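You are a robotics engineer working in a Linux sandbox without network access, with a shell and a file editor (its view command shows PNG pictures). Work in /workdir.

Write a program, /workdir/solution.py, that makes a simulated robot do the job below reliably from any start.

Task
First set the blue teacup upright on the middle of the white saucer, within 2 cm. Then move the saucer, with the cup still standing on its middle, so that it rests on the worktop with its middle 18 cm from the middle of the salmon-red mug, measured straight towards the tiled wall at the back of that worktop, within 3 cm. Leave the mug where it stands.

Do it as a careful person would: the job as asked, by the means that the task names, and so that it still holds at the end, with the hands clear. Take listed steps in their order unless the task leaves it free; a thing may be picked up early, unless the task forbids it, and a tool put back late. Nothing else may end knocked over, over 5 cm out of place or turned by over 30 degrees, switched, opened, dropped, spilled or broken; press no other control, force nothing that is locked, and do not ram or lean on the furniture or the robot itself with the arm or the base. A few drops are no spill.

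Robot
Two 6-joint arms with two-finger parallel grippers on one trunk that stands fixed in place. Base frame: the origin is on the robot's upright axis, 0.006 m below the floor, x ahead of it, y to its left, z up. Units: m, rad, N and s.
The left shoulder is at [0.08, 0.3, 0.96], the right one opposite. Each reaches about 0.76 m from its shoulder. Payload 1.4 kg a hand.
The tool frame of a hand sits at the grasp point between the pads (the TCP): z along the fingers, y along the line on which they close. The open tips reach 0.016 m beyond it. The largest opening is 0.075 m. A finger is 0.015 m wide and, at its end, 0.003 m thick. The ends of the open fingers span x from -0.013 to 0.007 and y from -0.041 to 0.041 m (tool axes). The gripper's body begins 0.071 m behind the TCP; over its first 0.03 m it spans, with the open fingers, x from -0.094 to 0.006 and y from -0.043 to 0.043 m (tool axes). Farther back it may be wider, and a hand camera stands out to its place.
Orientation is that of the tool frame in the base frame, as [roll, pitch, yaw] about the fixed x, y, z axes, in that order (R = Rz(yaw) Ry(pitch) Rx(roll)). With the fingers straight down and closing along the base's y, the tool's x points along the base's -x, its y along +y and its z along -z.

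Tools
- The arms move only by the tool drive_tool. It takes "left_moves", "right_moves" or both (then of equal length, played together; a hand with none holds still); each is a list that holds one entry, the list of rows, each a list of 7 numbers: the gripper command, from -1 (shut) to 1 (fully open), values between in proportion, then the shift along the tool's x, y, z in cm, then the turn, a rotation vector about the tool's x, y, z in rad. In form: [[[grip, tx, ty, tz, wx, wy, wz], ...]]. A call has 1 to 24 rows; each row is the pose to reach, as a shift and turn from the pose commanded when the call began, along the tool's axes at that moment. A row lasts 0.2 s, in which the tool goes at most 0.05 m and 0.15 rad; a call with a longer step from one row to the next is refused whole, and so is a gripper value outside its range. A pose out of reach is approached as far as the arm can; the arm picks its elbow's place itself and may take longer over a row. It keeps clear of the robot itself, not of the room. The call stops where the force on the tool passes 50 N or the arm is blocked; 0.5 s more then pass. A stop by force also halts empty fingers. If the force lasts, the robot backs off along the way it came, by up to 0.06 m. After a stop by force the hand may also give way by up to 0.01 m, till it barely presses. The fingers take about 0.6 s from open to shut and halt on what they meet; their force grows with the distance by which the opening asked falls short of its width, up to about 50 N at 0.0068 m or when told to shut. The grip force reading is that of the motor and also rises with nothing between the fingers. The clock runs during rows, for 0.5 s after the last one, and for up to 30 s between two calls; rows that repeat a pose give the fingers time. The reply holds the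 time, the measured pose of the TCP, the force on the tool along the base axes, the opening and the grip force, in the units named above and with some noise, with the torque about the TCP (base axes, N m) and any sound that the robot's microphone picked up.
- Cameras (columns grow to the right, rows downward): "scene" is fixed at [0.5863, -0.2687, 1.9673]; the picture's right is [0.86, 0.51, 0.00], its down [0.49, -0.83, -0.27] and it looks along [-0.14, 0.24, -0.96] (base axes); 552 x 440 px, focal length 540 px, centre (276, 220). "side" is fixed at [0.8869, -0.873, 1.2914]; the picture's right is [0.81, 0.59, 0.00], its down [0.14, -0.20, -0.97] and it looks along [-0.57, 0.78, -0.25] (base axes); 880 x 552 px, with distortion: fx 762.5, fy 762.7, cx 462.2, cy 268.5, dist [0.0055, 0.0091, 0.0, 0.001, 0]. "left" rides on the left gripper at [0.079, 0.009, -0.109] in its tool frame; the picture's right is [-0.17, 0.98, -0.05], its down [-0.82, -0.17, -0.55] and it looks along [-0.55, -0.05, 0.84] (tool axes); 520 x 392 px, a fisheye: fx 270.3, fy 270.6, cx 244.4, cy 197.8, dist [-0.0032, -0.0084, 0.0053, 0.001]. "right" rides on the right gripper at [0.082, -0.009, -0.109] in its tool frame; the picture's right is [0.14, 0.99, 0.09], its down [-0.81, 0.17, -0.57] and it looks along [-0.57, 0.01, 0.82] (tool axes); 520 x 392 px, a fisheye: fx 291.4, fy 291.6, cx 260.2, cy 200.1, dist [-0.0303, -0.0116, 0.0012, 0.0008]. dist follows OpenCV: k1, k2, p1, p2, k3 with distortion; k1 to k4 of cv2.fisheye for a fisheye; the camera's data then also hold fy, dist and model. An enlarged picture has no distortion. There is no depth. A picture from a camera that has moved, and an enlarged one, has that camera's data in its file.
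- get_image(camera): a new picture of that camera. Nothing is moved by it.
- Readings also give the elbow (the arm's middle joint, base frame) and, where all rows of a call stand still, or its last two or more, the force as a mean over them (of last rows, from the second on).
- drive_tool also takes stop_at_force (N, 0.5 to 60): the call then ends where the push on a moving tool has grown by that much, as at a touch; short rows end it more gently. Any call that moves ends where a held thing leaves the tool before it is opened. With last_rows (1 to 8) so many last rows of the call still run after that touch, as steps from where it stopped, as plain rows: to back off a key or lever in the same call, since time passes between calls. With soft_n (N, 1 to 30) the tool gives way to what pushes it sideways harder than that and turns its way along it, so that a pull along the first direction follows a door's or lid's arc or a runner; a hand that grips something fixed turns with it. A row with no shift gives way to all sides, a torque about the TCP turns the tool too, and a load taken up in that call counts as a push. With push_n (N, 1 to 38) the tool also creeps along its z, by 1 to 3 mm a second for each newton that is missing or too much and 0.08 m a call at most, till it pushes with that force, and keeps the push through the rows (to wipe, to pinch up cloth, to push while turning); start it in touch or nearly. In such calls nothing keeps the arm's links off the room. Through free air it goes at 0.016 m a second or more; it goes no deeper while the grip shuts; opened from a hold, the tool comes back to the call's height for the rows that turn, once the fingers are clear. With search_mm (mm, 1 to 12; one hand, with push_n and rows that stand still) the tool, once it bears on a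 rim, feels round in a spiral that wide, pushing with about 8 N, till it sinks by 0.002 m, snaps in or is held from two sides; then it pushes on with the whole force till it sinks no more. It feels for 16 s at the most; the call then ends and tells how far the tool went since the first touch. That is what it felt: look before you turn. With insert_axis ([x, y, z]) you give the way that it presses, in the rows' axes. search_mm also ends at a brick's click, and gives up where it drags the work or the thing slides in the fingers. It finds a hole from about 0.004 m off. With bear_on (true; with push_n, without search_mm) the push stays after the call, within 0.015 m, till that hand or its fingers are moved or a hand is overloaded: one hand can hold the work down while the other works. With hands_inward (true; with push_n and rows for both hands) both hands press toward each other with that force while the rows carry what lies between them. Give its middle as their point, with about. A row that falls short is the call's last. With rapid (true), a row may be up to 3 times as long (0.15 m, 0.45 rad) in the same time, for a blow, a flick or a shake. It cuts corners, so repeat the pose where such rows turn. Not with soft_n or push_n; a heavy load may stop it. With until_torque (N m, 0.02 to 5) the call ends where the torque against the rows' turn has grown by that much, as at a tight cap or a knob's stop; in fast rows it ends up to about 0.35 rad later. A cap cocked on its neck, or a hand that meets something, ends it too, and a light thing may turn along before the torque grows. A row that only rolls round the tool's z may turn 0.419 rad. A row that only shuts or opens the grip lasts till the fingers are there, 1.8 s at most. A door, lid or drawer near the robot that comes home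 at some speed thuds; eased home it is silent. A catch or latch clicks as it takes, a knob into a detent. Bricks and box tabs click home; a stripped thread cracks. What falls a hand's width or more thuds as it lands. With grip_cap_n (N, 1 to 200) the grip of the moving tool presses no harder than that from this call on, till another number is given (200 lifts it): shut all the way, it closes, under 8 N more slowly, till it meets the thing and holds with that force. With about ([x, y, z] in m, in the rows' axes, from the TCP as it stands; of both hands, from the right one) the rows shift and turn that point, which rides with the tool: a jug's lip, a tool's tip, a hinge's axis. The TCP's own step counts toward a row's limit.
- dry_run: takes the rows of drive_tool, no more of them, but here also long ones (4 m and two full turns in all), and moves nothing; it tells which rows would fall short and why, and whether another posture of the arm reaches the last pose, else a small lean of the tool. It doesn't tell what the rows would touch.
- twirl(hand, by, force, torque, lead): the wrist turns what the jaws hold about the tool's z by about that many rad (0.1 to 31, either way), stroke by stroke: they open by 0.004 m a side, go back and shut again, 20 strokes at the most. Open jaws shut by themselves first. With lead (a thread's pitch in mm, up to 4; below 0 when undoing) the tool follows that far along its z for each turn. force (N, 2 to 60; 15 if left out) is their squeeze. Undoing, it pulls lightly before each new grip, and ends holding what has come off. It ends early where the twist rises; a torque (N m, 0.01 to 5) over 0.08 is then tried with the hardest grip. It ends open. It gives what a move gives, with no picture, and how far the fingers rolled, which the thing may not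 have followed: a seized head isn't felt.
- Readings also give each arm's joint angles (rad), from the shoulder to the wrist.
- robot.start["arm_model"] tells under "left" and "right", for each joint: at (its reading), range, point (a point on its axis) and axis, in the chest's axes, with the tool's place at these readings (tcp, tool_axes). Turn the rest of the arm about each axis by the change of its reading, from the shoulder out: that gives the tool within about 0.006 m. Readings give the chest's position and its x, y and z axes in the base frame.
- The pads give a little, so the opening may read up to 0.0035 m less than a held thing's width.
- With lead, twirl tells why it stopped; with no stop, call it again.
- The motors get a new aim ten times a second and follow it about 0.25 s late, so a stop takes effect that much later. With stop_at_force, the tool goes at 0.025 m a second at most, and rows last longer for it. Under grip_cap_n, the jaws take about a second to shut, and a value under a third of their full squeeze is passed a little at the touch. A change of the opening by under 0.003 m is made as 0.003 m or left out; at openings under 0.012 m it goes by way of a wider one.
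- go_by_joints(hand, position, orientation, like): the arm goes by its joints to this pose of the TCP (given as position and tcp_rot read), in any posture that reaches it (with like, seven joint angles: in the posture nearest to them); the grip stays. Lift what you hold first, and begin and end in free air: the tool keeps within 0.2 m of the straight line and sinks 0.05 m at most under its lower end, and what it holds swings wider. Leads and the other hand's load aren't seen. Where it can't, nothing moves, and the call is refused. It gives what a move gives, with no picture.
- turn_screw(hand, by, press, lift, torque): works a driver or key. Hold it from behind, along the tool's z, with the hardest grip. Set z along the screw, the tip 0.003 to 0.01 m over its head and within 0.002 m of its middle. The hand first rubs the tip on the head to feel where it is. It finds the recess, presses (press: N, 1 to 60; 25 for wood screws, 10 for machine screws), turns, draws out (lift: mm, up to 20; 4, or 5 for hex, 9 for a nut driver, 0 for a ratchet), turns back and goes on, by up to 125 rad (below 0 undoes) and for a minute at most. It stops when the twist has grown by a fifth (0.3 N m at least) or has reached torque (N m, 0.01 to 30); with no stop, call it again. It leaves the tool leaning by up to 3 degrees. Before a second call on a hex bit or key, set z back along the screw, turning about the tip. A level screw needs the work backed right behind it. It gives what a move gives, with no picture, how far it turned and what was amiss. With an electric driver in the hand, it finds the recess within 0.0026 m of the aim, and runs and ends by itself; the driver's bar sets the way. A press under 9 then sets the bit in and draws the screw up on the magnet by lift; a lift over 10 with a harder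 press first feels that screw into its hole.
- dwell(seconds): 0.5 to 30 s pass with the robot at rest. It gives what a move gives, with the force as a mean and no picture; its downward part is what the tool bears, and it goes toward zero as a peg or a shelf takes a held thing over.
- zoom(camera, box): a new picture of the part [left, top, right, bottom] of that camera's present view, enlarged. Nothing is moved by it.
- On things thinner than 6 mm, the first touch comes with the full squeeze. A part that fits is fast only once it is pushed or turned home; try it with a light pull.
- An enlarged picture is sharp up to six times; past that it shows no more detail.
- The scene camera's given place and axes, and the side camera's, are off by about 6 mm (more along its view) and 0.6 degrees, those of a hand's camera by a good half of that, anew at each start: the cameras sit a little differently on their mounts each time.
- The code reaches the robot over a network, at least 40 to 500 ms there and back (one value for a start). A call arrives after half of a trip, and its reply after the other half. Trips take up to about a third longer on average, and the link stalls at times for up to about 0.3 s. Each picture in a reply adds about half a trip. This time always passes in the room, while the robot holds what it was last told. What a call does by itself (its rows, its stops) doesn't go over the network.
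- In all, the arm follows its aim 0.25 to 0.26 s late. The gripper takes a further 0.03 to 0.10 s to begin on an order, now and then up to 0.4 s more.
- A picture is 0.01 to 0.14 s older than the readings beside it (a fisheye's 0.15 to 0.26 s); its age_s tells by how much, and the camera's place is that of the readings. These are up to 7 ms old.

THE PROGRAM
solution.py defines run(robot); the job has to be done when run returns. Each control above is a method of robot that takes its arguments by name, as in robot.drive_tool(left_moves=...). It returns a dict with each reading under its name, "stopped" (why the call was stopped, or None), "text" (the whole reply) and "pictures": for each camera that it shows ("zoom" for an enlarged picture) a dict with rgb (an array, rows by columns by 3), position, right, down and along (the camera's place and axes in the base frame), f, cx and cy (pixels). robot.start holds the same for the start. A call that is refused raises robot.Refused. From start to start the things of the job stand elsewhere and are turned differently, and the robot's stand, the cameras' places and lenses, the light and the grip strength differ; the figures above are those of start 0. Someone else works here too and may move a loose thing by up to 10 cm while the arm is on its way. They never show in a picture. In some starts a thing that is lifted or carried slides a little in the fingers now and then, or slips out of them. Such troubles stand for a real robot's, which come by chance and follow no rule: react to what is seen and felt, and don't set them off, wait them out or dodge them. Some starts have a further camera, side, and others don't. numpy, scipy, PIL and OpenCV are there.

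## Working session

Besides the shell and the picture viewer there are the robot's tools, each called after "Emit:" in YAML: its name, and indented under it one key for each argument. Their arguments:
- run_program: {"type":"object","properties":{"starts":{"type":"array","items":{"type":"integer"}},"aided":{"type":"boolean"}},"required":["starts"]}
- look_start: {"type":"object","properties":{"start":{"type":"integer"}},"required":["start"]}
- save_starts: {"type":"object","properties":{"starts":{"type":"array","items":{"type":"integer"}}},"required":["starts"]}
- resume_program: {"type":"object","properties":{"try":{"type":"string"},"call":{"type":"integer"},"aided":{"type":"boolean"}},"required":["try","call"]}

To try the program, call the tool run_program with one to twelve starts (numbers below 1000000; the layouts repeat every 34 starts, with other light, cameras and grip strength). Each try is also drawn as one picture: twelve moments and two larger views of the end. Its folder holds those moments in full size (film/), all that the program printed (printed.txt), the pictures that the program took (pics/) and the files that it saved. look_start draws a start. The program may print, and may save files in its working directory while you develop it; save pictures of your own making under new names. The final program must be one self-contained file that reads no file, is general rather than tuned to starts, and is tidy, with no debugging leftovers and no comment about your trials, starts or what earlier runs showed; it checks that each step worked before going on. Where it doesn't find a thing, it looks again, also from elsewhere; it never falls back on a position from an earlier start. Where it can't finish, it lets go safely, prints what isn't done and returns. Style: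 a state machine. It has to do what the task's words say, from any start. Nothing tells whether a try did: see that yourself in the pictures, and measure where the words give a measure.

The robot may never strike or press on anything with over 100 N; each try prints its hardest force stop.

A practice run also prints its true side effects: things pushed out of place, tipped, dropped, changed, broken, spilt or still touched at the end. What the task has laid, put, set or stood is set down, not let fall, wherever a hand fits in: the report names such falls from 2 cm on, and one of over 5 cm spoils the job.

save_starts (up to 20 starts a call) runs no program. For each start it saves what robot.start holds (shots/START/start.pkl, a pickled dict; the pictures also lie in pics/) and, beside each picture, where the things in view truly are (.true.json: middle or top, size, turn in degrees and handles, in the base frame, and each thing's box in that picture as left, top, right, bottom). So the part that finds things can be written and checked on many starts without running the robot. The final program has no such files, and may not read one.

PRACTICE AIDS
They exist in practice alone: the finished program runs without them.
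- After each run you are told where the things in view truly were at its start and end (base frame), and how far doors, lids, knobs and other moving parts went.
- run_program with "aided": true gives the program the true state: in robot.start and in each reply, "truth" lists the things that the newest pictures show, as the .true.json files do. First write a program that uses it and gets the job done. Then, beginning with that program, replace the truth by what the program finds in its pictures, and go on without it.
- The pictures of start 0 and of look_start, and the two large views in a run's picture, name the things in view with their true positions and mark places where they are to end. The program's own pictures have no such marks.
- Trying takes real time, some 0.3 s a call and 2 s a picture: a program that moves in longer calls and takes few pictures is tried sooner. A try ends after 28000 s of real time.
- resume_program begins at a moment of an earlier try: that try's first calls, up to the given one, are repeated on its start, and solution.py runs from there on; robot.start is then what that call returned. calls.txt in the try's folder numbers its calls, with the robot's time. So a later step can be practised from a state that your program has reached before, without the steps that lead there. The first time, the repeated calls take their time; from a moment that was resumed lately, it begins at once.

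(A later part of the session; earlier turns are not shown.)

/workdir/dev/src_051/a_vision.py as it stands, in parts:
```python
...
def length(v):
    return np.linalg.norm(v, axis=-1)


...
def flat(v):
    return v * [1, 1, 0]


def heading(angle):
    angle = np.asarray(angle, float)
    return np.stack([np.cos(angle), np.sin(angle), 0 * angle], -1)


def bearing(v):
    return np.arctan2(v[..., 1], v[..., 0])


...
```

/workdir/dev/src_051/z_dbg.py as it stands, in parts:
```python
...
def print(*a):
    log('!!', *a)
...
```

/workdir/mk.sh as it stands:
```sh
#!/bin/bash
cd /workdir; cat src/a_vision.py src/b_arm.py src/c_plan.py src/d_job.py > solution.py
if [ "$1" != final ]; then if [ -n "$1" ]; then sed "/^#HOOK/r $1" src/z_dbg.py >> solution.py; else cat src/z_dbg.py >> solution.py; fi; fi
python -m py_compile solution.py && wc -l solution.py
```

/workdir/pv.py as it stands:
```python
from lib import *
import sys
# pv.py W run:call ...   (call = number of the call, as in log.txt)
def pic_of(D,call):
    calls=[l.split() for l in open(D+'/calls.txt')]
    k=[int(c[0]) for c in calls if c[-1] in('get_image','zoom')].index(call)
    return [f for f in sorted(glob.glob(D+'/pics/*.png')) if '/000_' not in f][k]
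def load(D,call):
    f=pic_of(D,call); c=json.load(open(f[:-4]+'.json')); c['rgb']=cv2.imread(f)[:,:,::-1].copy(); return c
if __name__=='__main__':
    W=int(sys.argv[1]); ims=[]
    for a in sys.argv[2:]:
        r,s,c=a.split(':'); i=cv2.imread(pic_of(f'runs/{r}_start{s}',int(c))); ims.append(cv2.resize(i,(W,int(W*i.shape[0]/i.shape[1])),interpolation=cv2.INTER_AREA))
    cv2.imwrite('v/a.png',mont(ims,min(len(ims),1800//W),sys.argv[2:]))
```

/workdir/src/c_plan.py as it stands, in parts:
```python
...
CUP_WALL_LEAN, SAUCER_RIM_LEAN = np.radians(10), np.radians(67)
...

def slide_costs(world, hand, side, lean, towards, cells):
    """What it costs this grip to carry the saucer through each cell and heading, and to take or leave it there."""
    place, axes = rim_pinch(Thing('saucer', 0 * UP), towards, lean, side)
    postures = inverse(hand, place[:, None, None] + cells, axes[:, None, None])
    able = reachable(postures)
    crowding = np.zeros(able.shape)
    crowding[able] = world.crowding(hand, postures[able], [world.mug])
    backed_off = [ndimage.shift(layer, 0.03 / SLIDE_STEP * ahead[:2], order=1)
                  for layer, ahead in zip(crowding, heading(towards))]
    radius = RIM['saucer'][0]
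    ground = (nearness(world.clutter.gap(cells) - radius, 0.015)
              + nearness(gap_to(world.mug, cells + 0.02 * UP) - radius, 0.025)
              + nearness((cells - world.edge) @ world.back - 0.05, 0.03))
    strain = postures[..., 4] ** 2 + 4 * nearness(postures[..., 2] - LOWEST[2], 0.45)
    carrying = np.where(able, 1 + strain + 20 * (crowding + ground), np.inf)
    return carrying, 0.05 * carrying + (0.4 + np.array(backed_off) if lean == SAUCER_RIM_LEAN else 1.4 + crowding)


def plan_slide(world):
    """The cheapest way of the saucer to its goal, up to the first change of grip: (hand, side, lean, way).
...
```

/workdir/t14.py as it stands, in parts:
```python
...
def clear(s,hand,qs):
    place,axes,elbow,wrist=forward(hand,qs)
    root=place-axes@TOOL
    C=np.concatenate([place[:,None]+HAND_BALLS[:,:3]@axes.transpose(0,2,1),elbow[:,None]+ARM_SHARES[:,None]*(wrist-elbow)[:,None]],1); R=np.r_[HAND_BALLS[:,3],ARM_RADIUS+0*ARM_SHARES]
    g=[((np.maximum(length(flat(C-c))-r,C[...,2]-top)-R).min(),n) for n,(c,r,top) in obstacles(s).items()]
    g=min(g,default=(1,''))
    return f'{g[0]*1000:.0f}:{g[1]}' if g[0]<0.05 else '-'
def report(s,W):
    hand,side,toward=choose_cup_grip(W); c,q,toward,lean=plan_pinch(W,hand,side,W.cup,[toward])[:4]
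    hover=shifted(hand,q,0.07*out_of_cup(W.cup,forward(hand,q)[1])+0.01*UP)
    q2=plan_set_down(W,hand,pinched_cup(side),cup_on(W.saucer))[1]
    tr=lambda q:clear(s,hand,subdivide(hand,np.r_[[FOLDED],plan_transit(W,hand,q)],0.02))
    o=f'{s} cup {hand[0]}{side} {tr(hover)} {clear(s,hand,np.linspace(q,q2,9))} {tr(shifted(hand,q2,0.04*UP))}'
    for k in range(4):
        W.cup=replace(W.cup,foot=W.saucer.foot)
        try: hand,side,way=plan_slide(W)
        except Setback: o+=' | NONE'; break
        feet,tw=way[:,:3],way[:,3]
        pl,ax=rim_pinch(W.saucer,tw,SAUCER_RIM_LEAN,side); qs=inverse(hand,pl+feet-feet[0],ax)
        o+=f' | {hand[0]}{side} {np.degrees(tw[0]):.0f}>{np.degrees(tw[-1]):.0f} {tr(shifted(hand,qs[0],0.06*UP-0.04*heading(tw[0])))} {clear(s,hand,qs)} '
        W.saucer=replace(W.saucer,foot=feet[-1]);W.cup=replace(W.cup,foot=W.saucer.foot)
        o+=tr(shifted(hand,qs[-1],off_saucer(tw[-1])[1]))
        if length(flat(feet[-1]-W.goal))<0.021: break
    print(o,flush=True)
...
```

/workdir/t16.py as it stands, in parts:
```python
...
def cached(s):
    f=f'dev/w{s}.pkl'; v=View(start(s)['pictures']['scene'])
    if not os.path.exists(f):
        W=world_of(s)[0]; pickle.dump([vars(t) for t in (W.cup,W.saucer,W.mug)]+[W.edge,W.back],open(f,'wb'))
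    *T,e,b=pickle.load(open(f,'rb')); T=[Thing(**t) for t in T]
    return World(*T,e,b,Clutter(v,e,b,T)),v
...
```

```bash
cd /workdir && cat src/b_arm.py
```

```text
# ---------------------------------------------------------------- the arms
# A posture is (swing, shoulder, elbow, wrist pitch, wrist yaw, roll); a path is an array of postures.

SHOULDER = {'right': np.array([0.06, -0.3, 0.96]), 'left': np.array([0.06, 0.3, 0.96])}
HUB, UPPER_ARM, FOREARM, WRIST, FOREARM_BEND = 0.02, 0.264, 0.2523, 0.074, 0.2402
TOOL = np.array([0.044, 0.0, 0.1663])
LOWEST = np.array([-2.0, -1.5, 0.26, -1.525, -1.5, -2.04])
HIGHEST = np.array([2.0, 2.0, 2.79, 1.525, 1.5, 2.04])
SPARE = np.array([0.9, 0.1, 0.1, 0.035, 0.2, 0.06])
FRICTION = np.array([0.003, 0.011, 0.006, 0.006, 0.005, 0.005])  # rad that a joint stays behind
STIFFNESS = np.array([80, 80, 80, 10, 10, 10])  # N m / rad
THINNEST = {'cup': 0.0012, 'saucer': 0.0002}  # the least that the opening reads with a rim in the jaws
FOLDED = np.array([0.0, -0.66, 1.82, 1.22, 0.0, 0.0])
LOOKOUT = {'right': np.array([0.5, -0.36, 0.9, 1.48, 0.0, 0.0]), 'left': np.array([-0.5, -0.36, 0.9, 1.48, 0.0, 0.0])}


class Setback(Exception):
    """A step has not gone as it should."""


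def forward(hand, posture):
    """The tool's place and axes, and the places of elbow and wrist."""
    swing, shoulder, elbow, pitch, yaw, roll = np.asarray(posture).T
    out, dip = heading(swing), shoulder + elbow + FOREARM_BEND + pitch

    def link(angle):
        return np.sin(angle)[..., None] * out + np.cos(angle)[..., None] * UP

    axes = (Rotation.from_euler('ZY', np.stack([swing, dip], -1))
            * Rotation.from_euler('XZ', np.stack([yaw, roll], -1))).as_matrix()
    at_elbow = SHOULDER[hand] + HUB * out + UPPER_ARM * link(shoulder)
    at_wrist = at_elbow + FOREARM * link(shoulder + elbow)
    return at_wrist + WRIST * link(dip) + axes @ TOOL, axes, at_elbow, at_wrist


def inverse(hand, place, axes):
    """The elbow-up posture for a tool pose; the arm comes out straight where it is too short."""
    x, z = axes[..., 0], axes[..., 2]
    root = place - axes @ TOOL - SHOULDER[hand]
    swing = bearing(root)
    out, across = heading(swing), heading(swing + np.pi / 2)
    dip = np.arctan2((z * out).sum(-1), z[..., 2]) % (2 * np.pi)
    level_x = np.cos(dip)[..., None] * out - np.sin(dip)[..., None] * UP
    roll = np.arctan2((x * np.cross(z, level_x)).sum(-1), (x * level_x).sum(-1))
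    ahead, above = length(flat(root)) - WRIST * np.sin(dip) - HUB, root[..., 2] - WRIST * np.cos(dip)
    cosine = (ahead ** 2 + above ** 2 - UPPER_ARM ** 2 - FOREARM ** 2) / (2 * UPPER_ARM * FOREARM)
    elbow = np.arccos(np.clip(cosine, -1, 1))
    shoulder = np.arctan2(ahead, above) - np.arctan2(FOREARM * np.sin(elbow), UPPER_ARM + FOREARM * np.cos(elbow))
    return np.stack([swing, shoulder, elbow, dip - shoulder - elbow - FOREARM_BEND,
                     -np.arcsin(np.clip((z * across).sum(-1), -1, 1)), roll], -1)


def reachable(postures):
    return ((postures > LOWEST + SPARE) & (postures < HIGHEST - SPARE)).all(-1)


def within_limits(postures):
    """The nearest postures that the joints allow; a straight elbow is bent without lowering the wrist."""
    bend = np.maximum(LOWEST[2] - postures[..., 2:3], 0)
    return np.clip(postures + bend * [0, -0.49, 1, -0.51, 0, 0], LOWEST, HIGHEST)


def shifted(hand, posture, shift):
    place, axes = forward(hand, posture)[:2]
    return within_limits(inverse(hand, place + shift, axes))


def raised(hand, postures, rise):
    """The postures with the tool higher by rise, by the shoulder alone."""
    lever = length(flat(forward(hand, postures)[0] - SHOULDER[hand])) - HUB
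    return postures - np.multiply.outer(rise / lever, np.eye(6)[1])


def subdivide(hand, path, step):
    """The path after its first posture, in steps no longer than step for the tool."""
    pieces = []
    for a, b in zip(path[:-1], path[1:]):
        places, axes = forward(hand, np.linspace(a, b, 9))[:2]
        turns = Rotation.from_matrix(axes[1:] @ axes[:-1].transpose(0, 2, 1)).magnitude()
        count = 8 * max(length(np.diff(places, axis=0)).max() / step, turns.max() / min(0.13, 5 * step))
        pieces.append(np.linspace(a, b, int(count) + 2)[1:])
    return np.concatenate(pieces)


class Arm:
    """One arm, driven with allowance for the friction in its joints and their give under a load."""

    def __init__(self, robot, hand):
        self.robot, self.hand = robot, hand
        self.note(robot.start)
        self.aim, self.grip, self.load, self.folded = (self.place, self.axes), self.opening, 0.0, False

    def note(self, reply):
        self.place = np.array(reply[self.hand + '_position'])
        self.axes = Rotation.from_euler('xyz', reply[self.hand + '_tcp_rot']).as_matrix()
        self.posture = inverse(self.hand, self.place, self.axes)
        self.opening = reply[self.hand + '_opening']

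    def holds(self, kind):
        return THINNEST[kind] < self.opening < 0.014

    def play(self, places, axes, grips, **options):
        self.folded = False
        for first in range(0, len(places), 24):
            part = slice(first, first + 24)
            origin, frame = self.aim
            rows = np.c_[np.clip(grips[part] / 0.0375 - 1, -1, 1), 100 * (places[part] - origin) @ frame,
                         Rotation.from_matrix(frame.T @ axes[part]).as_rotvec()]
            reply = self.robot.drive_tool(**{self.hand + '_moves': [rows.tolist()]}, **options)
            self.note(reply)
            if reply['stopped'] or 'out of reach' in reply['text']:
                self.aim = self.place, self.axes
                raise Setback(reply['stopped'] or 'a pose was out of reach')
            self.aim = places[part][-1], axes[part][-1]

    def levers(self, posture):
        """How far a held thing rises for each joint's turn."""
        places, axes = forward(self.hand, posture + 1e-4 * np.eye(7, 6))[:2]
        heights = places[:, 2] + 0.03 * axes[:, 2, 2]
        return (heights[:6] - heights[6]) / 1e-4

    def follow(self, path, step=0.035, opening=None, gently=False):
        """Go through the postures and come to rest, while the jaws go to the given opening."""
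        path = within_limits(np.array(path))
        aims = path + FRICTION * np.clip(np.diff([self.posture, *path], axis=0) / 0.004, -1, 1)
        aims += [self.load * self.levers(posture) / STIFFNESS for posture in path]
        aims = subdivide(self.hand, [inverse(self.hand, *self.aim), *within_limits(aims)], step)
        if gently:
            aims = aims[np.round((len(aims) - 1) * np.sin(np.linspace(0.1, np.pi / 2, 22)) ** 2).astype(int)]
        grips = np.full(len(aims) + 2, self.grip)
        if opening is not None:
            grips, self.grip = np.linspace(max(self.opening, 0.013), opening, len(grips)), opening
        self.play(*forward(self.hand, np.r_[aims, aims[[-1, -1]]])[:2], grips)

    def settle(self, path, step=0.01, tries=2):
        """Follow the path, then make up for any sag by learning the load."""
        self.follow(path, step)
        end = within_limits(path[-1])
        for _ in range(tries):
            sag = forward(self.hand, end)[0][2] - self.place[2]
            if abs(sag) < 0.004:
                break
            self.load = np.clip(self.load + sag / np.sum(self.levers(end) ** 2 / STIFFNESS), -1.5, 7)
            self.follow([end], 0.008)

    def shut(self, force):
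        """Close the jaws where the hand is; the opening tells afterwards what they hold."""
        self.grip = 0.0
        try:
            self.play(self.aim[0][None], self.aim[1][None], np.zeros(1), grip_cap_n=force)
        except Setback:
            pass

    def fold(self):
        """Go up and to the resting posture before the worktop, which also renews the commanded pose."""
        place, axes = forward(self.hand, FOLDED)[:2]
        rise = place[2] - 0.02 - self.place[2]
        if rise > 0.02:
            self.follow([shifted(self.hand, self.posture, share * rise * UP) for share in (0.25, 0.5, 0.75, 1)])
        like = np.array([0, FOLDED[1], 0, FOLDED[2] + FOREARM_BEND, FOLDED[3], np.pi / 2, 0])
        try:
            self.note(self.robot.go_by_joints(hand=self.hand, position=place.tolist(), like=like.tolist(),
                                              orientation=Rotation.from_matrix(axes).as_euler('xyz').tolist()))
            self.aim = (place, axes) if length(self.place - place) < 0.03 else (self.place, self.axes)
        except self.robot.Refused:
            self.follow([FOLDED])
        self.load, self.folded = 0.0, True
```

```bash
cd /workdir && grep -l hook_saucer runs/*/log.txt | tr '\n' ' '; echo; for f in $(grep -l hook_saucer runs/04*/log.txt runs/050*/log.txt | tail -12); do echo $f; awk '/== straddle_rim/{h=$0} /== hook_saucer/{p=1; print h} /== let_go/{p=0} p && (/ go / || /fit saucer/ || /!!/)' $f | cut -c1-125 | awk '{k=$1" "$2; if(k==last && $2=="fit"){line=$0} else {if(line!="")print line; line=$0}; last=k} END{print line}' | head -14; done
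```

```text
runs/033_start123/log.txt runs/033_start157/log.txt runs/033_start21/log.txt 
```

```bash
cd /workdir && grep -n "^def \|^class " src/a_vision.py; sed -n '/^def locate/,/^def front_edge/p' src/a_vision.py; cat ed.py
```

```text
15:def length(v):
19:def unit(v):
23:def flat(v):
27:def heading(angle):
32:def bearing(v):
36:def around(count):
40:def turn(vector):
44:def turn_between(a, b):
49:def grid(centre, halves, step):
67:class Thing:
92:def cup_on(saucer):
96:def cup_skin():
101:class View:
142:def outline(thing, eye):
162:def contrast(view, thing, feet, gap, parts=2):
173:def fit(view, guess, shift=0.05, rise=0.05, lean=0.1, growth=1e-5):
197:def edges_near(view, thing, reach):
213:def glaze(view, thing, layer):
222:def likeness(view, thing):
233:def search(view, guesses, feet):
251:def borne_out(view, thing):
258:def locate(view, guess, halves, lean=0.1, **doubts):
274:def colours(view, pixels, tint):
279:def front_edge(view, nearest):
295:def solid(mask):
299:def off_colour(view, pixels, top):
312:def sharp_lines(view, pixels, top):
322:class Clutter:
def locate(view, guess, halves, lean=0.1, **doubts):
    """Fit a thing that lies within halves of the guess."""
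    fits = []
    for sway in (0 * UP, *(lean * around(6))):
        thing = replace(guess, axis=turn(sway) @ guess.axis)
        for span, step, gap in ((halves, 0.005, 0.004), (np.minimum(halves, 0.008), 0.002, 0.002)):
            feet = grid(thing.foot, span, step)
            thing.foot = feet[contrast(view, thing, feet, gap).argmax()]
        fits.append(fit(view, thing, lean=lean, **doubts))
        if fits[-1].match > 0.6:
            break
    return max(fits, key=lambda thing: thing.match)


# ---------------------------------------------------------------- seeing the worktop

def colours(view, pixels, tint):
    return np.stack([view.sample('light', pixels), tint * view.sample('blue', pixels),
                     3 * view.sample('red', pixels)], -1)


def front_edge(view, nearest):
def sub(f,*pairs):
    s=open(f).read()
    for a,b in zip(pairs[::2],pairs[1::2]):
        assert s.count(a)==1,(s.count(a),a)
        s=s.replace(a,b)
    open(f,'w').write(s)
def cut(f,start,end,new):
    s=open(f).read(); i=s.index(start); j=s.index(end,i+1) if end else len(s)
    open(f,'w').write(s[:i]+new+s[j:])
A,B,C,D=['src/'+n+'.py' for n in 'a_vision b_arm c_plan d_job'.split()]
```

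```bash
cd /workdir && sed -n '205,258p' src/a_vision.py; for f in runs/033_start123/log.txt runs/033_start157/log.txt runs/033_start21/log.txt; do echo $f; awk '/== straddle_rim/{h=$0} /== hook_saucer/{p=1; print h} /== let_go/{p=0} p && (/ go / || /!!/)' $f | cut -c1-135 | head -12; done; ls runs | cut -c1-3 | uniq -c | tail -22 | tr '\n' ' '; cat t17.py; cat t23.py; cat lib.py | head -60
```

```text
        inner, outer = (view.sample(layer, pixels[:, None] + (steps[:, None] + s) * normal[:, None])
                        for s in (-1.2, 1.2))
        best = (inner - outer).argmax(1)
        good = ((inner - outer).max(1) > 0.08) & (best > 0) & (best < len(steps) - 1) & view.shows(pixels)
        found.append((points, pixels + steps[best, None] * normal, normal, good))
    return [np.concatenate(column) for column in zip(*found)]


def glaze(view, thing, layer):
    """The strongest colour just outside the rim, and its direction: that of the handle."""
    inner, outer, height = HANDLE[thing.kind]
    out = around(60)
    spokes = out[:, None] * np.linspace(inner, outer, 4)[:, None] + UP * height
    strength = view.sample(layer, view.project(thing.place(spokes))).mean(1)
    return strength.max(), thing.lean @ out[strength.argmax()]


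def likeness(view, thing):
    """How well the colours in and around a rim suit its kind, up to 1."""
    radius, height = RIM[thing.kind]
    inside = view.project(thing.place(np.concatenate([around(24) * radius * s + UP * height for s in (0.7, 0.85)])))
    blue, red = view.sample('blue', inside), view.sample('red', inside)
    if thing.kind == 'saucer':
        return np.mean((view.sample('light', inside) > 0.6) & (np.hypot(blue, red) < 0.45))
    own, other = (glaze(view, thing, layer)[0] for layer in ('blue', 'red')[::1 if thing.kind == 'cup' else -1])
    return np.clip(own / 0.25, 0, 1) - 0.5 * (other > own + 0.1) - 1.5 * np.mean(blue > 0.3)


def search(view, guesses, feet):
    """Rims of the right colour, like one of the guesses and at one of these feet: (score, thing), the best first."""
    kind = guesses[0].kind
    coloured = view.layers[GLAZE[kind]] > 0.15 if kind in GLAZE else view.layers['light'] > 0.6
    promising = ndimage.maximum_filter(coloured, int(0.16 * view.pixels_per_metre(feet.mean(0))))
    found = []
    for guess in guesses:
        pixels = view.project(feet + guess.mouth)
        places = feet[ndimage.map_coordinates(promising, pixels.T[::-1], order=0)] + guess.foot
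        score = contrast(view, guess, places, 0.003, parts=1)
        for _ in range(min(12, len(places))):
            thing = replace(guess, foot=places[score.argmax()])
            found.append((score.max() + 0.5 * likeness(view, thing), thing))
            score[length(places - thing.foot) < 0.04] = -1
    found.sort(key=lambda pair: -pair[0])
    return found


def borne_out(view, thing):
    """The fitted thing, now with its handle, if its outline and its colours are right; else None."""
    if thing.match < 0.5 or likeness(view, thing) < 0.3:
        return None
    return replace(thing, handle=glaze(view, thing, GLAZE[thing.kind])[1]) if thing.kind in GLAZE else thing


def locate(view, guess, halves, lean=0.1, **doubts):
runs/033_start123/log.txt
== straddle_rim call 71 t=135.1 ('left', 1, -50, 40)
  78 go [642 126 933] err[ 2 -1  3] b43 e0.45 L0.0 o0.0113 T[686  76 940]y-45t0 S[687  74 913]y140t0
  79 go [645 125 932] err[ 4 -1 10] b44 e0.48 L0.0 o0.0113 T[689  74 940]y-46t0 S[690  72 913]y139t0
  80 go [643 125 932] err[ 2 -1  7] b43 e0.46 L0.0 o0.0113 T[687  75 940]y-45t0 S[688  73 913]y140t0
  82 go [627 148 934] err[ 5 -4  8] b44 e0.96 L0.0 o0.0113 T[673  98 940]y-45t0 S[674  95 913]y140t0
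  84 go [612 191 934] err[ 6 -3 10] b45 e1.30 L0.0 o0.0116 T[667 153 940]y-34t0 S[669 151 913]y151t0
  86 go [608 200 934] err[ 5 -2 10] b45 e1.32 L0.0 o0.0113 T[663 160 940]y-33t0 S[665 158 913]y152t0
== straddle_rim call 95 t=180.5 ('left', 1, -30, 22)
!! hook_saucer: stopped in row 5 (left hand): the held thing left the tool; the commanded pose is now the measured one
== straddle_rim call 109 t=207.4 ('left', 1, -30, 40)
  114 go [632 179 932] err[2 0 3] b43 e1.02 L0.0 o0.0119 T[696 146 940]y-31t0 S[690 149 913]y153t0
  115 go [636 178 931] err[ 6 -1  9] b45 e1.04 L0.0 o0.0116 T[701 145 940]y-31t0 S[695 148 913]y153t0
runs/033_start157/log.txt
== straddle_rim call 64 t=134.2 ('left', -1, -40, 40)
  70 go [673 131 944] err[1 1 3] b43 e0.85 L0.0 o0.0115 T[721  84 940]y-33t0 S[725  83 913]y149t0
  71 go [677 130 940] err[4 0 5] b45 e0.88 L0.0 o0.0115 T[722  83 940]y-34t0 S[726  82 913]y148t0
  72 go [677 130 939] err[5 1 7] b45 e0.89 L0.0 o0.0115 T[722  82 940]y-34t0 S[726  82 913]y148t0
  74 go [674 155 940] err[ 4 -7  8] b45 e0.96 L0.0 o0.0115 T[715  99 940]y-40t0 S[718  98 913]y142t0
  76 go [623 205 941] err[ 8 -4  9] b46 e1.33 L0.0 o0.0115 T[687 172 940]y-16t0 S[690 172 913]y166t0
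  78 go [611 208 941] err[ 7 -2  9] b46 e1.39 L0.0 o0.0115 T[677 178 940]y-13t0 S[681 178 913]y169t0
== straddle_rim call 87 t=180.9 ('left', 1, -20, 22)
  94 go [614 190 939] err[1 1 1] b26 e0.63 L0.0 o0.0155 T[678 178 940]y-13t0 S[682 178 913]y169t0
  95 go [616 189 935] err[ 3 -1  4] b27 e0.65 L0.0 o0.0155 T[679 177 940]y-11t0 S[684 178 913]y171t0
  96 go [616 189 935] err[ 3 -1  7] b27 e0.67 L0.0 o0.0155 T[679 177 940]y-11t0 S[684 178 913]y171t0
  98 go [555 200 936] err[ 9 -3  8] b28 e1.25 L0.0 o0.0158 T[622 190 940]y-8t0 S[627 190 913]y174t0
runs/033_start21/log.txt
== straddle_rim call 58 t=108.2 ('left', 1, -50, 40)
  63 go [650 117 936] err[-3  1  2] b43 e0.23 L0.0 o0.0122 T[695  69 940]y-65t0 S[698  69 913]y139t0
  64 go [654 116 935] err[4 0 9] b43 e0.23 L0.0 o0.0122 T[698  67 942]y-66t2 S[702  66 914]y138t2
  65 go [652 116 936] err[-2 -1  8] b44 e0.29 L0.0 o0.0122 T[699  66 940]y-66t0 S[701  66 913]y139t0
  67 go [649 143 935] err[ 1 -3  6] b43 e0.68 L0.0 o0.0122 T[693  86 940]y-74t0 S[696  87 913]y130t0
  69 go [630 189 935] err[ 4 -4  7] b44 e1.05 L0.0 o0.0122 T[674 133 940]y-74t0 S[678 133 913]y130t0
  71 go [629 201 935] err[ 1 -3  6] b43 e1.03 L0.0 o0.012 T[672 144 940]y-77t0 S[674 143 913]y128t0
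== straddle_rim call 80 t=150.1 ('left', 1, -30, 22)
  85 go [626 173 935] err[ 7 -1  0] b27 e0.35 L0.0 o0.0172 T[677 143 940]y-77t0 S[680 142 913]y128t0
  86 go [623 173 935] err[ 4 -1  8] b27 e0.42 L0.0 o0.0164 T[676 144 941]y-76t1 S[679 143 914]y128t1
  87 go [624 174 935] err[5 0 7] b27 e0.39 L0.0 o0.0164 T[676 144 941]y-76t1 S[678 143 914]y128t1
  89 go [561 209 934] err[ 7 -3  6] b28 e1.22 L0.0 o0.0164 T[623 195 941]y-57t1 S[626 195 914]y147t1
     12 025       8 028       8 029       4 030       3 031       3 032       3 033       6 034       1 035       1 036       1 037       1 038      12 039      12 040       2 041      10 043       3 044       4 045       2 046      12 047       6 050      12 051 from t16 import *
from multiprocessing import Pool
def true_gap(s,hand,qs,off):
    place,axes,elbow,wrist=forward(hand,qs)
    C=np.concatenate([place[:,None]+HAND_BALLS[:,:3]@axes.transpose(0,2,1),elbow[:,None]+ARM_SHARES[:,None]*(wrist-elbow)[:,None]],1)-off; R=np.r_[HAND_BALLS[:,3],ARM_RADIUS+0*ARM_SHARES]
    return min([((np.maximum(length(flat(C-c))-r,C[...,2]-top)-R).min(),n) for n,(c,r,top) in OB.items()],default=(1,''))
def mug_gap(W,hand,qs):
    place,axes,elbow,wrist=forward(hand,qs)
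    C=np.concatenate([place[:,None]+HAND_BALLS[:,:3]@axes.transpose(0,2,1),elbow[:,None]+ARM_SHARES[:,None]*(wrist-elbow)[:,None]],1); R=np.r_[HAND_BALLS[:,3],ARM_RADIUS+0*ARM_SHARES]
    return (gap_to(W.mug,C)-R).min()
def case(a):
    global OB
    s,k=a; rng=np.random.default_rng(s*10+k); W,v=cached(s); L=layout(s); OB=obstacles(s) if s<34 else obstacles_of(s)
    off=W.saucer.foot-np.r_[L['saucer'],L['z']]
    if k:
        for _ in range(200):
            p=W.cup.foot+rng.uniform(0.06,0.095)*heading(rng.uniform(-np.pi,np.pi))
            if length(p-W.saucer.foot)>0.14 and length(p-W.mug.foot)>0.13 and W.clutter.gap(p[None])[0]>0.06 and length(flat(p-SHOULDER['right']))<0.81: W.cup.foot=p; break
        else: return None
    G=[]; CR=[]; o=f'{s}.{k} '
    try:
        hand,side,toward=choose_cup_grip(W); c,q,toward,lean=plan_pinch(W,hand,side,W.cup,[toward],slack=0.036)
        hover=shifted(hand,q,0.07*out_of_cup(W.cup,forward(hand,q)[1])+0.01*UP)
        q2=plan_set_down(W,hand,pinched_cup(side),cup_on(W.saucer))[1]
        def add(tag,qs): G.append((*true_gap(s,hand,qs,off),tag)); CR.append((s,k,tag,W.crowding(hand,qs,[W.mug]).max(),G[-1][0],mug_gap(W,hand,qs))); G.append((CR[-1][-1],'mug',tag))
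        tr=lambda tag,q:add(tag,subdivide(hand,np.r_[[FOLDED],plan_transit(W,hand,q)],0.02))
        tr('toCup',hover); add('pinch',q[None]); add('carry',at_height(hand,np.linspace(q,q2,9),pinched_cup(side),W.edge[2]+0.035))
        o+=f'{hand[0]}{side}'; turn_=forward(hand,q2)[1]@forward(hand,q)[1].T
        W.cup=replace(W.cup,foot=W.saucer.foot,handle=heading(bearing(W.cup.handle)+bearing(forward(hand,q2)[1][:,0])-bearing(forward(hand,q)[1][:,0])))
        tr('fromCup',shifted(hand,q2,0.04*UP))
        for n in range(6):
            hand,side,lean,way=plan_slide(W); g=SaucerGrip(hand,side,lean); feet,tw=way[:,:3],way[:,3]
            pl,ax=rim_pinch(W.saucer,tw,lean,side); qs=inverse(hand,pl+feet-feet[0],ax)
            o+=f' | {hand[0]}{side}{("W%d"%round(np.degrees(lean)))*int(g.hooked)} {np.degrees(tw[0]):.0f}>{np.degrees(tw[-1]):.0f}'+'H'*int(handle_in_the_way(W.cup,tw[0]))
            tr('toS',shifted(hand,qs[0],0.06*UP+1.15*g.before_rim(tw[0]))); add('slide',qs); add('pre',shifted(hand,qs[0],g.before_rim(tw[0]))[None])
            G.append((*min([((length(flat(feet-off-c))-r-0.0745).min(),n) for n,(c,r,top) in OB.items()],default=(1,'')),'saucer'))
            W.saucer=replace(W.saucer,foot=feet[-1]);W.cup=replace(W.cup,foot=W.saucer.foot,handle=heading(bearing(W.cup.handle)+tw[-1]-tw[0]))
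            tr('fromS',shifted(hand,qs[-1],g.way_out(tw[-1])[1]))
            if length(flat(feet[-1]-W.goal))<0.021: break
    except Setback as e: o+=' '+str(e); G.append((-1,'none',''))
    return min(G)[0],o+' '+' '.join(f'{t}:{n.split()[-1]}{g*1000:.0f}' for g,n,t in G if g<0.012),CR
def obstacles_of(s):
    # the same layout seen in other starts, brought into this start's frame
    out={}; L=layout(s)
    for k in ALL:
        if k%34!=s%34: continue
        K=layout(k); R=turn((L['ang']-K['ang'])*UP)
        for n,t in truth(k).items():
            if n in('teacup','saucer','mug') or 'centre' not in t: continue
            c=R@(np.array(t['centre'])-np.r_[K['saucer'],K['z']])+np.r_[L['saucer'],L['z']]
            if c[2]>0.9 and c[0]<1 and abs(c[1])<0.7 and max(t['size'][:2])<0.3 and 'towel' not in n: out[n]=(c,np.mean(t['size'][:2])/2,c[2]+t['size'][2]/2)
    return out
obstacles=obstacles_of
if __name__=='__main__':
    ss=[int(a) for a in sys.argv[1:]] or ALL
    with Pool(2) as p: R=[r for r in p.map(case,[(s,k) for s in ss for k in range(3)],3) if r]
    pickle.dump(sum([r[2] for r in R],[]),open('dev/cr.pkl','wb')); R=[r[:2] for r in R]
    for g,o in R:
        if g<0.012 or o.count('|')>1 or 'W' in o: print(o)
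    print(len(R),'cases; touching',sum(g<0 for g,o in R),'under 12 mm',sum(g<0.012 for g,o in R))
from t17 import *
def one(s):
    W,v=cached(s); L=layout(s); off=W.saucer.foot-np.r_[L['saucer'],L['z']]; o=[]
    for n,(c,r,top) in obstacles_of(s).items():
        if c[0]<0.66 and -0.47<c[1]<0.45 and top-L['z']>0.06:
            p=flat(c+off)+W.edge[2]*UP+r*around(16)
            if v.shows(v.project(p)).mean()>0.3: o.append((s,n,W.clutter.gap(p,'slim').max(),W.clutter.gap(p).max()))
    P=grid(np.array([0.55,-0.02,W.edge[2]]),(0.2,0.3,0),0.004)
    return o,(W.clutter.gap(P,'slim')<0).mean(),(W.clutter.gap(P)<0).mean(),s
if __name__=='__main__':
    SS=sorted(int(d) for d in os.listdir('shots') if d.isdigit())
    with Pool(2) as p: R=p.map(one,SS)
    O=sum([r[0] for r in R],[])
    print('; '.join(f'{s}({s%34}) {n} {a*1000:.0f}/{b*1000:.0f}' for s,n,a,b in O if a>0.025)); print(len(O),'things; area',np.mean([r[1:3] for r in R],0).round(4),'glass layouts',sorted({s%34 for s,n,a,b in O if 'tumbler' in n or 'glass' in n}))
    f='dev/area.pkl'
    if os.path.exists(f):
        old=pickle.load(open(f,'rb')); print('grown:',[(r[3],round(float(r[1]-old[r[3]][0]),3),round(float(r[2]-old[r[3]][1]),3)) for r in R if r[3] in old and max(r[1]-old[r[3]][0],r[2]-old[r[3]][1])>0.025])
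    else: pickle.dump({r[3]:r[1:3] for r in R},open(f,'wb'))
import json,glob,pickle,os
import numpy as np, cv2
from mont import mont
def start(s): return pickle.load(open(f'shots/{s}/start.pkl','rb'))
def truth(s):
    th={}
    for f in glob.glob(f'shots/{s}/pics/*.true.json'):
        for t in json.load(open(f))['things']: th[t['name']]=t
    return th
def body(t):
    y=np.radians(t['yaw']); o=(t['size'][0]-t['size'][1])/2
    return np.array(t['centre'][:2])-o*np.array([np.cos(y),np.sin(y)])
def layout(s):
    th=truth(s); a=np.radians(th['mug']['yaw']-90)
    m=body(th['mug'])
    return dict(cup=body(th['teacup']),saucer=np.array(th['saucer']['centre'][:2]),mug=m,goal=m+0.18*np.array([np.cos(a),np.sin(a)]),z=th['saucer']['foot_top_z'][0],ang=a,hy=np.radians(th['teacup']['yaw']),mugr=th['mug']['size'][1]/2,mugh=th['mug']['size'][2])
def proj(c,P):
    P=np.asarray(P,float); d=P-np.array(c['position'])
    x=d@np.array(c['right']);y=d@np.array(c['down']);z=d@np.array(c['along'])
    fy=c.get('fy',c['f'])
    if c.get('model')=='fisheye':
        r=np.hypot(x,y)+1e-12; t=np.arctan2(r,z); k=c['dist']
        td=t*(1+k[0]*t**2+k[1]*t**4+k[2]*t**6+k[3]*t**8); u=x/r*td; v=y/r*td
    else:
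        u=x/z;v=y/z
        if c.get('model')=='radial':
            k=c['dist'];r2=u*u+v*v;g=1+k[0]*r2+k[1]*r2*r2+k[4]*r2**3
            u,v=u*g+2*k[2]*u*v+k[3]*(r2+2*u*u),v*g+k[2]*(r2+2*v*v)+2*k[3]*u*v
    return np.stack([c['cx']+c['f']*u,c['cy']+fy*v],-1)
```

```bash
cd /workdir && md5sum solution.py && diff -rq src dev/src_051; ./mk.sh
```

```text
830f0bfd2b4a8e12bb4b7b1f2c2c090b  solution.py
1273 solution.py
```

Emit:
run_program:
  starts: [261]
  aided: true

```text
start 261: the program ran to its end; ended at 344 s after 179 calls; force stops 0; side effects: none; picture: runs/052_start261/film.png
truly, at the start (base frame, m): teacup middle [0.728, -0.051, 0.94], turned -82.0 degrees; saucer middle [0.56, 0.049, 0.919], turned 169.0 degrees; deep worktop top [0.865, 0.041, 0.91], turned -83.0 degrees; top drawer unit drawer middle [0.589, -0.326, 0.778], slid to 0.0 (shut 0.0, open 0.475); mug middle [0.446, 0.243, 0.958], turned 97.0 degrees; trivet middle [0.659, -0.268, 0.918], turned -74.0 degrees; second drawer unit drawer middle [0.589, -0.326, 0.635], slid to 0.0 (shut 0.0, open 0.475)
truly, at the end (base frame, m): teacup middle [0.616, 0.249, 0.947], turned -171.0 degrees; saucer middle [0.625, 0.251, 0.919], turned 130.0 degrees; deep worktop top [0.865, 0.041, 0.91], turned -83.0 degrees; mug middle [0.446, 0.243, 0.958], turned 97.0 degrees; top drawer unit drawer middle [0.589, -0.326, 0.778], slid to 0.0 (shut 0.0, open 0.475); trivet middle [0.659, -0.268, 0.918], turned -74.0 degrees
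truly, parts that move: top drawer unit drawer slides from 0 (shut) to 475 (open) mm: 0 at the start, 0 to 0 on the way, 0 at the end; second drawer unit drawer slides from 0 (shut) to 475 (open) mm: 0 at the start, 0 to 0 on the way, 0 at the end; right crockery cupboard door turns from 0 (shut) to 108 (open) degrees: 0 at the start, 0 to 0 on the way, 0 at the end
```

```bash
cd /workdir && awk '/== straddle_rim/{p=1} /== withdraw/{p=0} (p && (/ go / || /==/ || /shut/)) || /!!/' runs/052_start261/log.txt | cut -c1-135; python t22.py 052:261 >/dev/null 2>&1; cat t22.py; cat t16.py
```

```text
!! pinch_cup: the cup is not where it was
== straddle_rim call 49 t=89.8 ('left', -1, 10, 22)
  51 go [478  37 966] err[ 0  0 -4] b26 e0.64 L0.0 o0.0301 T[556  54 947]y-81t0 S[560  49 919]y169t0
  53 go [482  36 945] err[-1  0 -2] b26 e0.72 L0.0 o0.0301 T[556  54 947]y-81t0 S[560  49 919]y169t0
== hook_saucer call 53 t=95.3 
  54 go [486  34 945] err[ 1 -1  3] b27 e0.72 L0.0 o0.0191 T[556  54 947]y-81t0 S[560  49 919]y169t0
  55 go [486  34 945] err[ 1 -1  9] b27 e0.74 L0.0 o0.0194 T[556  54 947]y-81t0 S[560  49 919]y169t0
== slide_saucer call 55 t=98.4 
  56 go [486  34 944] err[ 1 -1  7] b27 e0.74 L0.0 o0.0194 T[556  54 947]y-81t0 S[560  49 919]y169t0
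  58 go [415  49 939] err[3 0 1] b27 e1.30 L0.0 o0.0191 T[543  56 947]y-86t0 S[547  50 919]y165t0
  60 go [392  18 940] err[ 0  2 -1] b23 e0.82 L0.0 o0.0191 T[543  56 947]y-86t0 S[547  50 919]y165t0
  62 go [455  67 938] err[ 0  0 -2] b24 e0.67 L0.0 o0.0191 T[543  56 947]y-86t0 S[547  50 919]y165t0
  64 go [507 156 938] err[ 0 -2  1] b26 e1.05 L0.0 o0.0191 T[557  59 947]y-95t0 S[548  50 919]y162t0
  66 go [559 208 938] err[-1  0  1] b27 e0.71 L0.0 o0.0191 T[567  56 947]y-106t0 S[548  50 919]y162t0
== let_go call 67 t=130.4 
  68 go [560 208 939] err[2 0 1] b27 e0.71 L0.0 o0.0304 T[567  56 947]y-106t0 S[548  50 919]y162t0
  69 go [549 203 974] err[ 0  0 -1] b26 e0.58 L0.0 o0.0306 T[567  56 947]y-106t0 S[548  50 919]y162t0
== straddle_rim call 104 t=197.5 ('left', -1, 10, 22)
  106 go [465  38 968] err[ 0  1 -2] b26 e0.73 L0.0 o0.0317 T[545  56 947]y-110t0 S[548  50 919]y162t0
  108 go [472  37 948] err[1 0 1] b26 e0.80 L0.0 o0.0317 T[545  56 947]y-110t0 S[548  50 919]y162t0
== hook_saucer call 108 t=202.7 
  109 go [474  37 945] err[1 0 2] b27 e0.82 L0.0 o0.0187 T[545  56 947]y-110t0 S[548  50 919]y162t0
  110 go [474  37 944] err[ 1 -1  8] b27 e0.83 L0.0 o0.0187 T[545  56 947]y-110t0 S[548  50 920]y162t0
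== slide_saucer call 110 t=206.0 
  111 go [474  37 944] err[ 1 -1  7] b27 e0.83 L0.0 o0.0187 T[545  56 947]y-110t0 S[548  50 919]y162t0
  113 go [405  50 938] err[4 1 2] b27 e1.33 L0.0 o0.0187 T[529  58 947]y-116t0 S[531  51 919]y156t0
  115 go [415  22 941] err[0 1 0] b23 e0.52 L0.0 o0.0187 T[529  58 947]y-116t0 S[531  51 919]y156t0
  117 go [482 126 937] err[-1 -3  0] b26 e1.08 L0.0 o0.0187 T[554  61 947]y-145t0 S[545  52 919]y130t0
  119 go [558 208 936] err[-2 -1  0] b26 e0.73 L0.0 o0.0187 T[565  55 947]y-162t0 S[545  52 919]y130t0
== let_go call 120 t=232.2 
  121 go [560 208 939] err[2 0 2] b27 e0.73 L0.0 o0.0295 T[565  55 947]y-162t0 S[545  52 919]y130t0
  122 go [548 203 972] err[ 0  0 -2] b26 e0.61 L0.0 o0.0297 T[565  55 947]y-162t0 S[545  52 919]y130t0
== straddle_rim call 157 t=302.9 ('right', 1, 70, 67)
  159 go [518 -41 926] err[0 0 0] b68 e1.84 L0.0 o0.0262 T[548  52 947]y-171t0 S[545  52 919]y130t0
  161 go [532 -13 926] err[ 1 -1  1] b68 e1.74 L0.0 o0.0264 T[548  52 947]y-171t0 S[545  52 919]y130t0
== pinch_saucer call 161 t=308.8 
  162 go [530 -14 922] err[-1 -2 -2] b67 e1.73 L0.0 o0.0066 T[548  53 947]y-171t0 S[545  52 919]y130t0
  163 shut200 [530 -14 922] o0.0026 T[549  52 947]y-171t0 S[545  52 920]y130t0
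== slide_saucer call 164 t=311.7 
  165 go [530 -13 923] err[-1 -1 -2] b67 e1.73 L0.0 o0.0024 T[549  53 947]y-171t0 S[545  53 920]y130t0
  167 go [499  51 922] err[  6 -12  -2] b67 e1.77 L0.0 o0.0024 T[548  97 947]y158t1 S[545  99 920]y99t1
  169 go [542 138 924] err[ 2 -5  0] b67 e1.31 L0.0 o0.0024 T[577 196 947]y172t1 S[574 197 920]y113t1
  171 go [612 182 925] err[ 0 -2  1] b67 e0.53 L0.0 o0.0024 T[629 251 947]y-171t0 S[625 251 920]y130t0
== let_go call 172 t=331.9 
  173 go [612 184 928] err[0 1 3] b68 e0.53 L0.0 o0.0251 T[629 251 947]y-171t0 S[625 251 919]y130t0
  174 go [602 154 929] err[ 0  0 -5] b67 e0.80 L0.0 o0.0251 T[629 251 947]y-171t0 S[625 251 919]y130t0
!! Done: the cup stands on the saucer, and the saucer behind the mug.
!! END cup [4 0] t0 saucer [-2  5] t=342.4
from t16 import *
from pv import load
ims=[];names=[]
for a in sys.argv[1:]:
    r,s=a.split(':'); D=f'runs/{r}_start{s}'
    fs=[f for f in sorted(glob.glob(D+'/pics/*_scene.png'))][1:4]
    for f in fs:
        c=json.load(open(f[:-4]+'.json')); c['rgb']=cv2.imread(f)[:,:,::-1].copy(); v=View(c,'scene')
        z=layout(int(s)%34)['z']; feet=grid(np.array([0.62,0,z]),(0.32,0.55,0),0.004)
        T=[search(v,[Thing(k,0*UP)],feet)[0][1] for k in('cup','saucer','mug')]
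        for t in (T[0],T[2]): t.handle=glaze(v,t,GLAZE[t.kind])[1]
        e,b,_=front_edge(v,T[2].foot); W=World(*T,e,b,Clutter(v,e,b,T)); ims.append(plan_view(W,v)); names.append(a+':'+f[-13:-10])
cv2.imwrite('v/a.png',mont(ims,6,names))
from t14 import *
import copy
ALL=[*range(40),*range(102,136),148,153,157]
def cached(s):
    f=f'dev/w{s}.pkl'; v=View(start(s)['pictures']['scene'])
    if not os.path.exists(f):
        W=world_of(s)[0]; pickle.dump([vars(t) for t in (W.cup,W.saucer,W.mug)]+[W.edge,W.back],open(f,'wb'))
    *T,e,b=pickle.load(open(f,'rb')); T=[Thing(**t) for t in T]
    return World(*T,e,b,Clutter(v,e,b,T)),v
def plan_view(W,v):
    X,Y=np.meshgrid(np.arange(0.92,0.2,-RES),np.arange(0.45,-0.45,-RES),indexing='ij'); P=np.stack([X,Y,X*0+W.edge[2]],-1); uv=v.project(P).astype(np.float32)
    im=cv2.remap(v.camera['rgb'][:,:,::-1],uv[...,0],uv[...,1],cv2.INTER_LINEAR)
    for k,c in(('any',(0,255,0)),('slim',(0,0,255))):
        m=W.clutter.gap(P,k)<0.002; im[m&~ndimage.binary_erosion(m)]=c
    return im
if __name__=='__main__':
    ss=[int(a) for a in sys.argv[1:]]
    cv2.imwrite('v/a.png',mont([plan_view(*cached(s)) for s in ss],6,ss))
```

View /workdir/v/a.png

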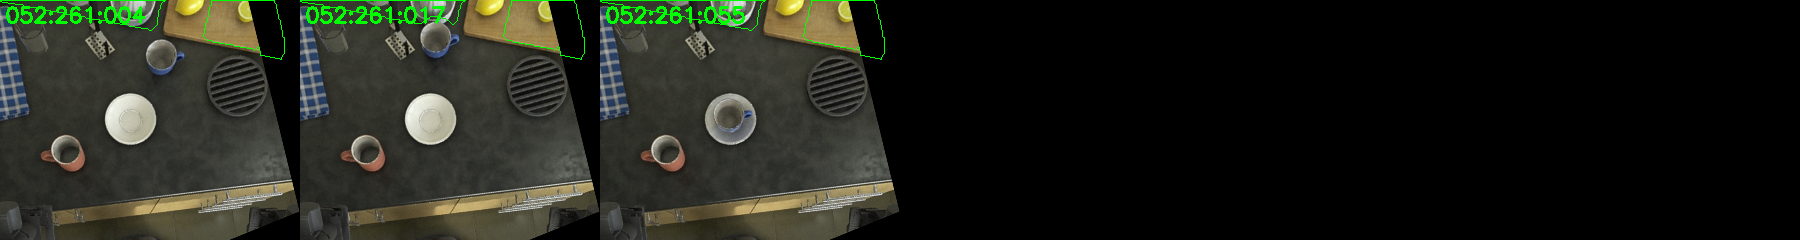

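```bash
cd /workdir && head -12 t14.py; nproc; cat > t24.py <<'EOF'
from t17 import *
G=plan_slide.__globals__; _sc=G['slide_costs']; MEMO={}
def sc(world,hand,side,lean,towards,cells):
    k=(hand,side,lean,cells.shape,cells.tobytes())
    if k not in MEMO: MEMO[k]=_sc(world,hand,side,lean,towards,cells)
    return MEMO[k]
G['slide_costs']=sc
def one(s):
    W,v=cached(s); MEMO.clear(); out=[]; S0=W.saucer
    for h in range(-180,180,15):
        W.saucer=S0; W.cup=replace(W.cup,foot=W.saucer.foot,handle=heading(np.radians(h))); o=''
        for n in range(4):
            try: hand,side,lean,way=plan_slide(W)
            except Setback: o+=' NONE'; break
            feet,tw=way[:,:3],way[:,3]; d=np.diff(feet,axis=0); al=(d*heading(tw[1:])).sum(1); hk=lean<SAUCER_RIM_LEAN
            off=np.degrees(np.arccos(np.clip(-heading(tw[0])@W.cup.handle,-1,1)))
            o+=f' | {hand[0]}{side} {np.degrees(tw[0]):.0f}>{np.degrees(tw[-1]):.0f}'+(f' H{off:.0f}' if off<37 else '')+(f' W{np.degrees(lean):.0f} push{al[al>0].sum()*1e3:.0f} pull{-al[al<0].sum()*1e3:.0f} side{np.abs((d*heading(tw[1:]+np.pi/2)).sum(1)).sum()*1e3:.0f}' if hk else '')
            W.saucer=replace(W.saucer,foot=feet[-1]);W.cup=replace(W.cup,foot=W.saucer.foot,handle=heading(bearing(W.cup.handle)+tw[-1]-tw[0]))
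            if length(flat(feet[-1]-W.goal))<0.021: break
        out.append((s,h,o))
    return out
if __name__=='__main__':
    ss=[int(a) for a in sys.argv[1:]] or range(34)
    with Pool(2) as p: R=sum(p.map(one,ss,1),[])
    last=None
    for s,h,o in R:
        if 'W' in o or 'H' in o or 'NONE' in o:
            print((f'\n{s} {o}  h' if (s,o)!=last else ''),h,end=''); last=s,o
    print('\n',len(R),'cases; hooked',sum('W' in o for *_,o in R),'handle',sum('H' in o for *_,o in R))
EOF
time OMP_NUM_THREADS=1 python t24.py > dev/t24_old.txt; wc -l dev/t24_old.txt; cut -c1-170 dev/t24_old.txt | tail -60
```

```text
from t8 import *
import re
# true clearance of the planned postures
def obstacles(s):
    out={}
    T={}
    for k in (s,s+34,s+102,s+136):
        if os.path.exists(f'shots/{k}'): T.update(truth(k))
    for n,t in T.items():
        if n in('teacup','saucer','mug') or 'centre' not in t: continue
        c=np.array(t['centre'])
        if c[2]>0.9 and c[0]<1 and abs(c[1])<0.7 and max(t['size'][:2])<0.25: out[n]=(c,np.mean(t['size'][:2])/2,c[2]+t['size'][2]/2)
2
28 dev/t24_old.txt
[ 0.231 -0.3    1.039] [(array([-0.631,  0.024,  1.345,  1.529,  0.008, -0.625]), [-0.632, 0.024, 0.0, 1.585, 1.529, 1.578, -0.627]), (array([-0.006,  0.085,  1.287,  1.5

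8  | r1 40>40 W22 push145 pull-0 side20 | r1 40>60  h 165
13  | l-1 -40>-40 W22 push0 pull84 side7 | r-1 40>50  h -180
13  | l-1 -70>-60 W22 push0 pull53 side6 | r-1 40>50  h 165
18  | r-1 60>60 W40 push202 pull-0 side25  h -165
19  | l-1 -30>-30 W22 push0 pull66 side12 | r1 -30>70  h -165
21  | l1 -40>-40 | r-1 40>60 | l1 -40>-10 W22 push0 pull70 side57  h -180
21  | r1 -30>70 | l1 -40>-20 W40 push0 pull48 side24 | l1 -30>-10 W22 push0 pull75 side39  h -165
21  | l-1 -30>-10 | r-1 -10>30 | l1 -50>-20 W40 push0 pull69 side63 | l1 -30>-10 W22 push0 pull75 side39  h -150
21  | l-1 -30>20 | l1 -50>-20 W40 push0 pull71 side84 | l1 -30>-10 W22 push0 pull75 side39  h -135 -120 -105 -90 -75 -60 -45 -30 -15 0 15 30
21  | l-1 -30>20 | l1 -40>-20 W40 push0 pull70 side84 | l1 -20>-10 W22 push0 pull75 side39  h 45
21  | l-1 -30>20 | l1 -50>-20 H20 W40 push0 pull71 side84 | l1 -30>-10 H10 W22 push0 pull75 side39  h 60
21  | l-1 -30>20 | l1 -50>-10 H5 W40 push0 pull87 side129 | l1 -10>-10 H5 W22 push0 pull47 side7  h 75
21  | l-1 -30>20 | l1 -50>0 H10 W40 push29 pull73 side149 | l1 10>-10 H0 W22 push0 pull89 side11  h 90
21  | l1 -10>0 | r-1 -10>70 | l1 -30>-10 W22 push10 pull58 side52  h 105
21  | l1 -10>0 | r-1 -10>30 | l1 -50>-20 W40 push0 pull69 side63 | l1 -30>-10 W22 push0 pull75 side39  h 120
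21  | r1 0>0 | r-1 0>60 | l1 -30>-10 W22 push0 pull82 side51  h 135
21  | r1 10>10 | r-1 10>60 | l1 -30>-10 W22 push0 pull82 side51  h 150
21  | l1 -60>-60 W22 push0 pull123 side10 | r-1 30>60 | l1 -30>-10 W22 push0 pull82 side51  h 165
22  | l-1 -40>-40 W22 push0 pull64 side3 | r1 40>60  h -180
28  | r1 40>50 W40 push198 pull49 side42  h -180
28  | l-1 -40>-30 W22 push0 pull128 side18 | r1 -20>60  h -165
30  | l-1 -40>-50 W22 push22 pull82 side21 | r-1 30>60  h -180
32  | r1 -20>60 H20  h -180
32  | r1 -20>60 H5  h 165
33  | l-1 -10>-10 W22 push0 pull86 side5 | r-1 70>60  h -150
 816 cases; hooked 34 handle 5
real	1m57.220s
user	3m10.319s
sys	0m35.881s
```

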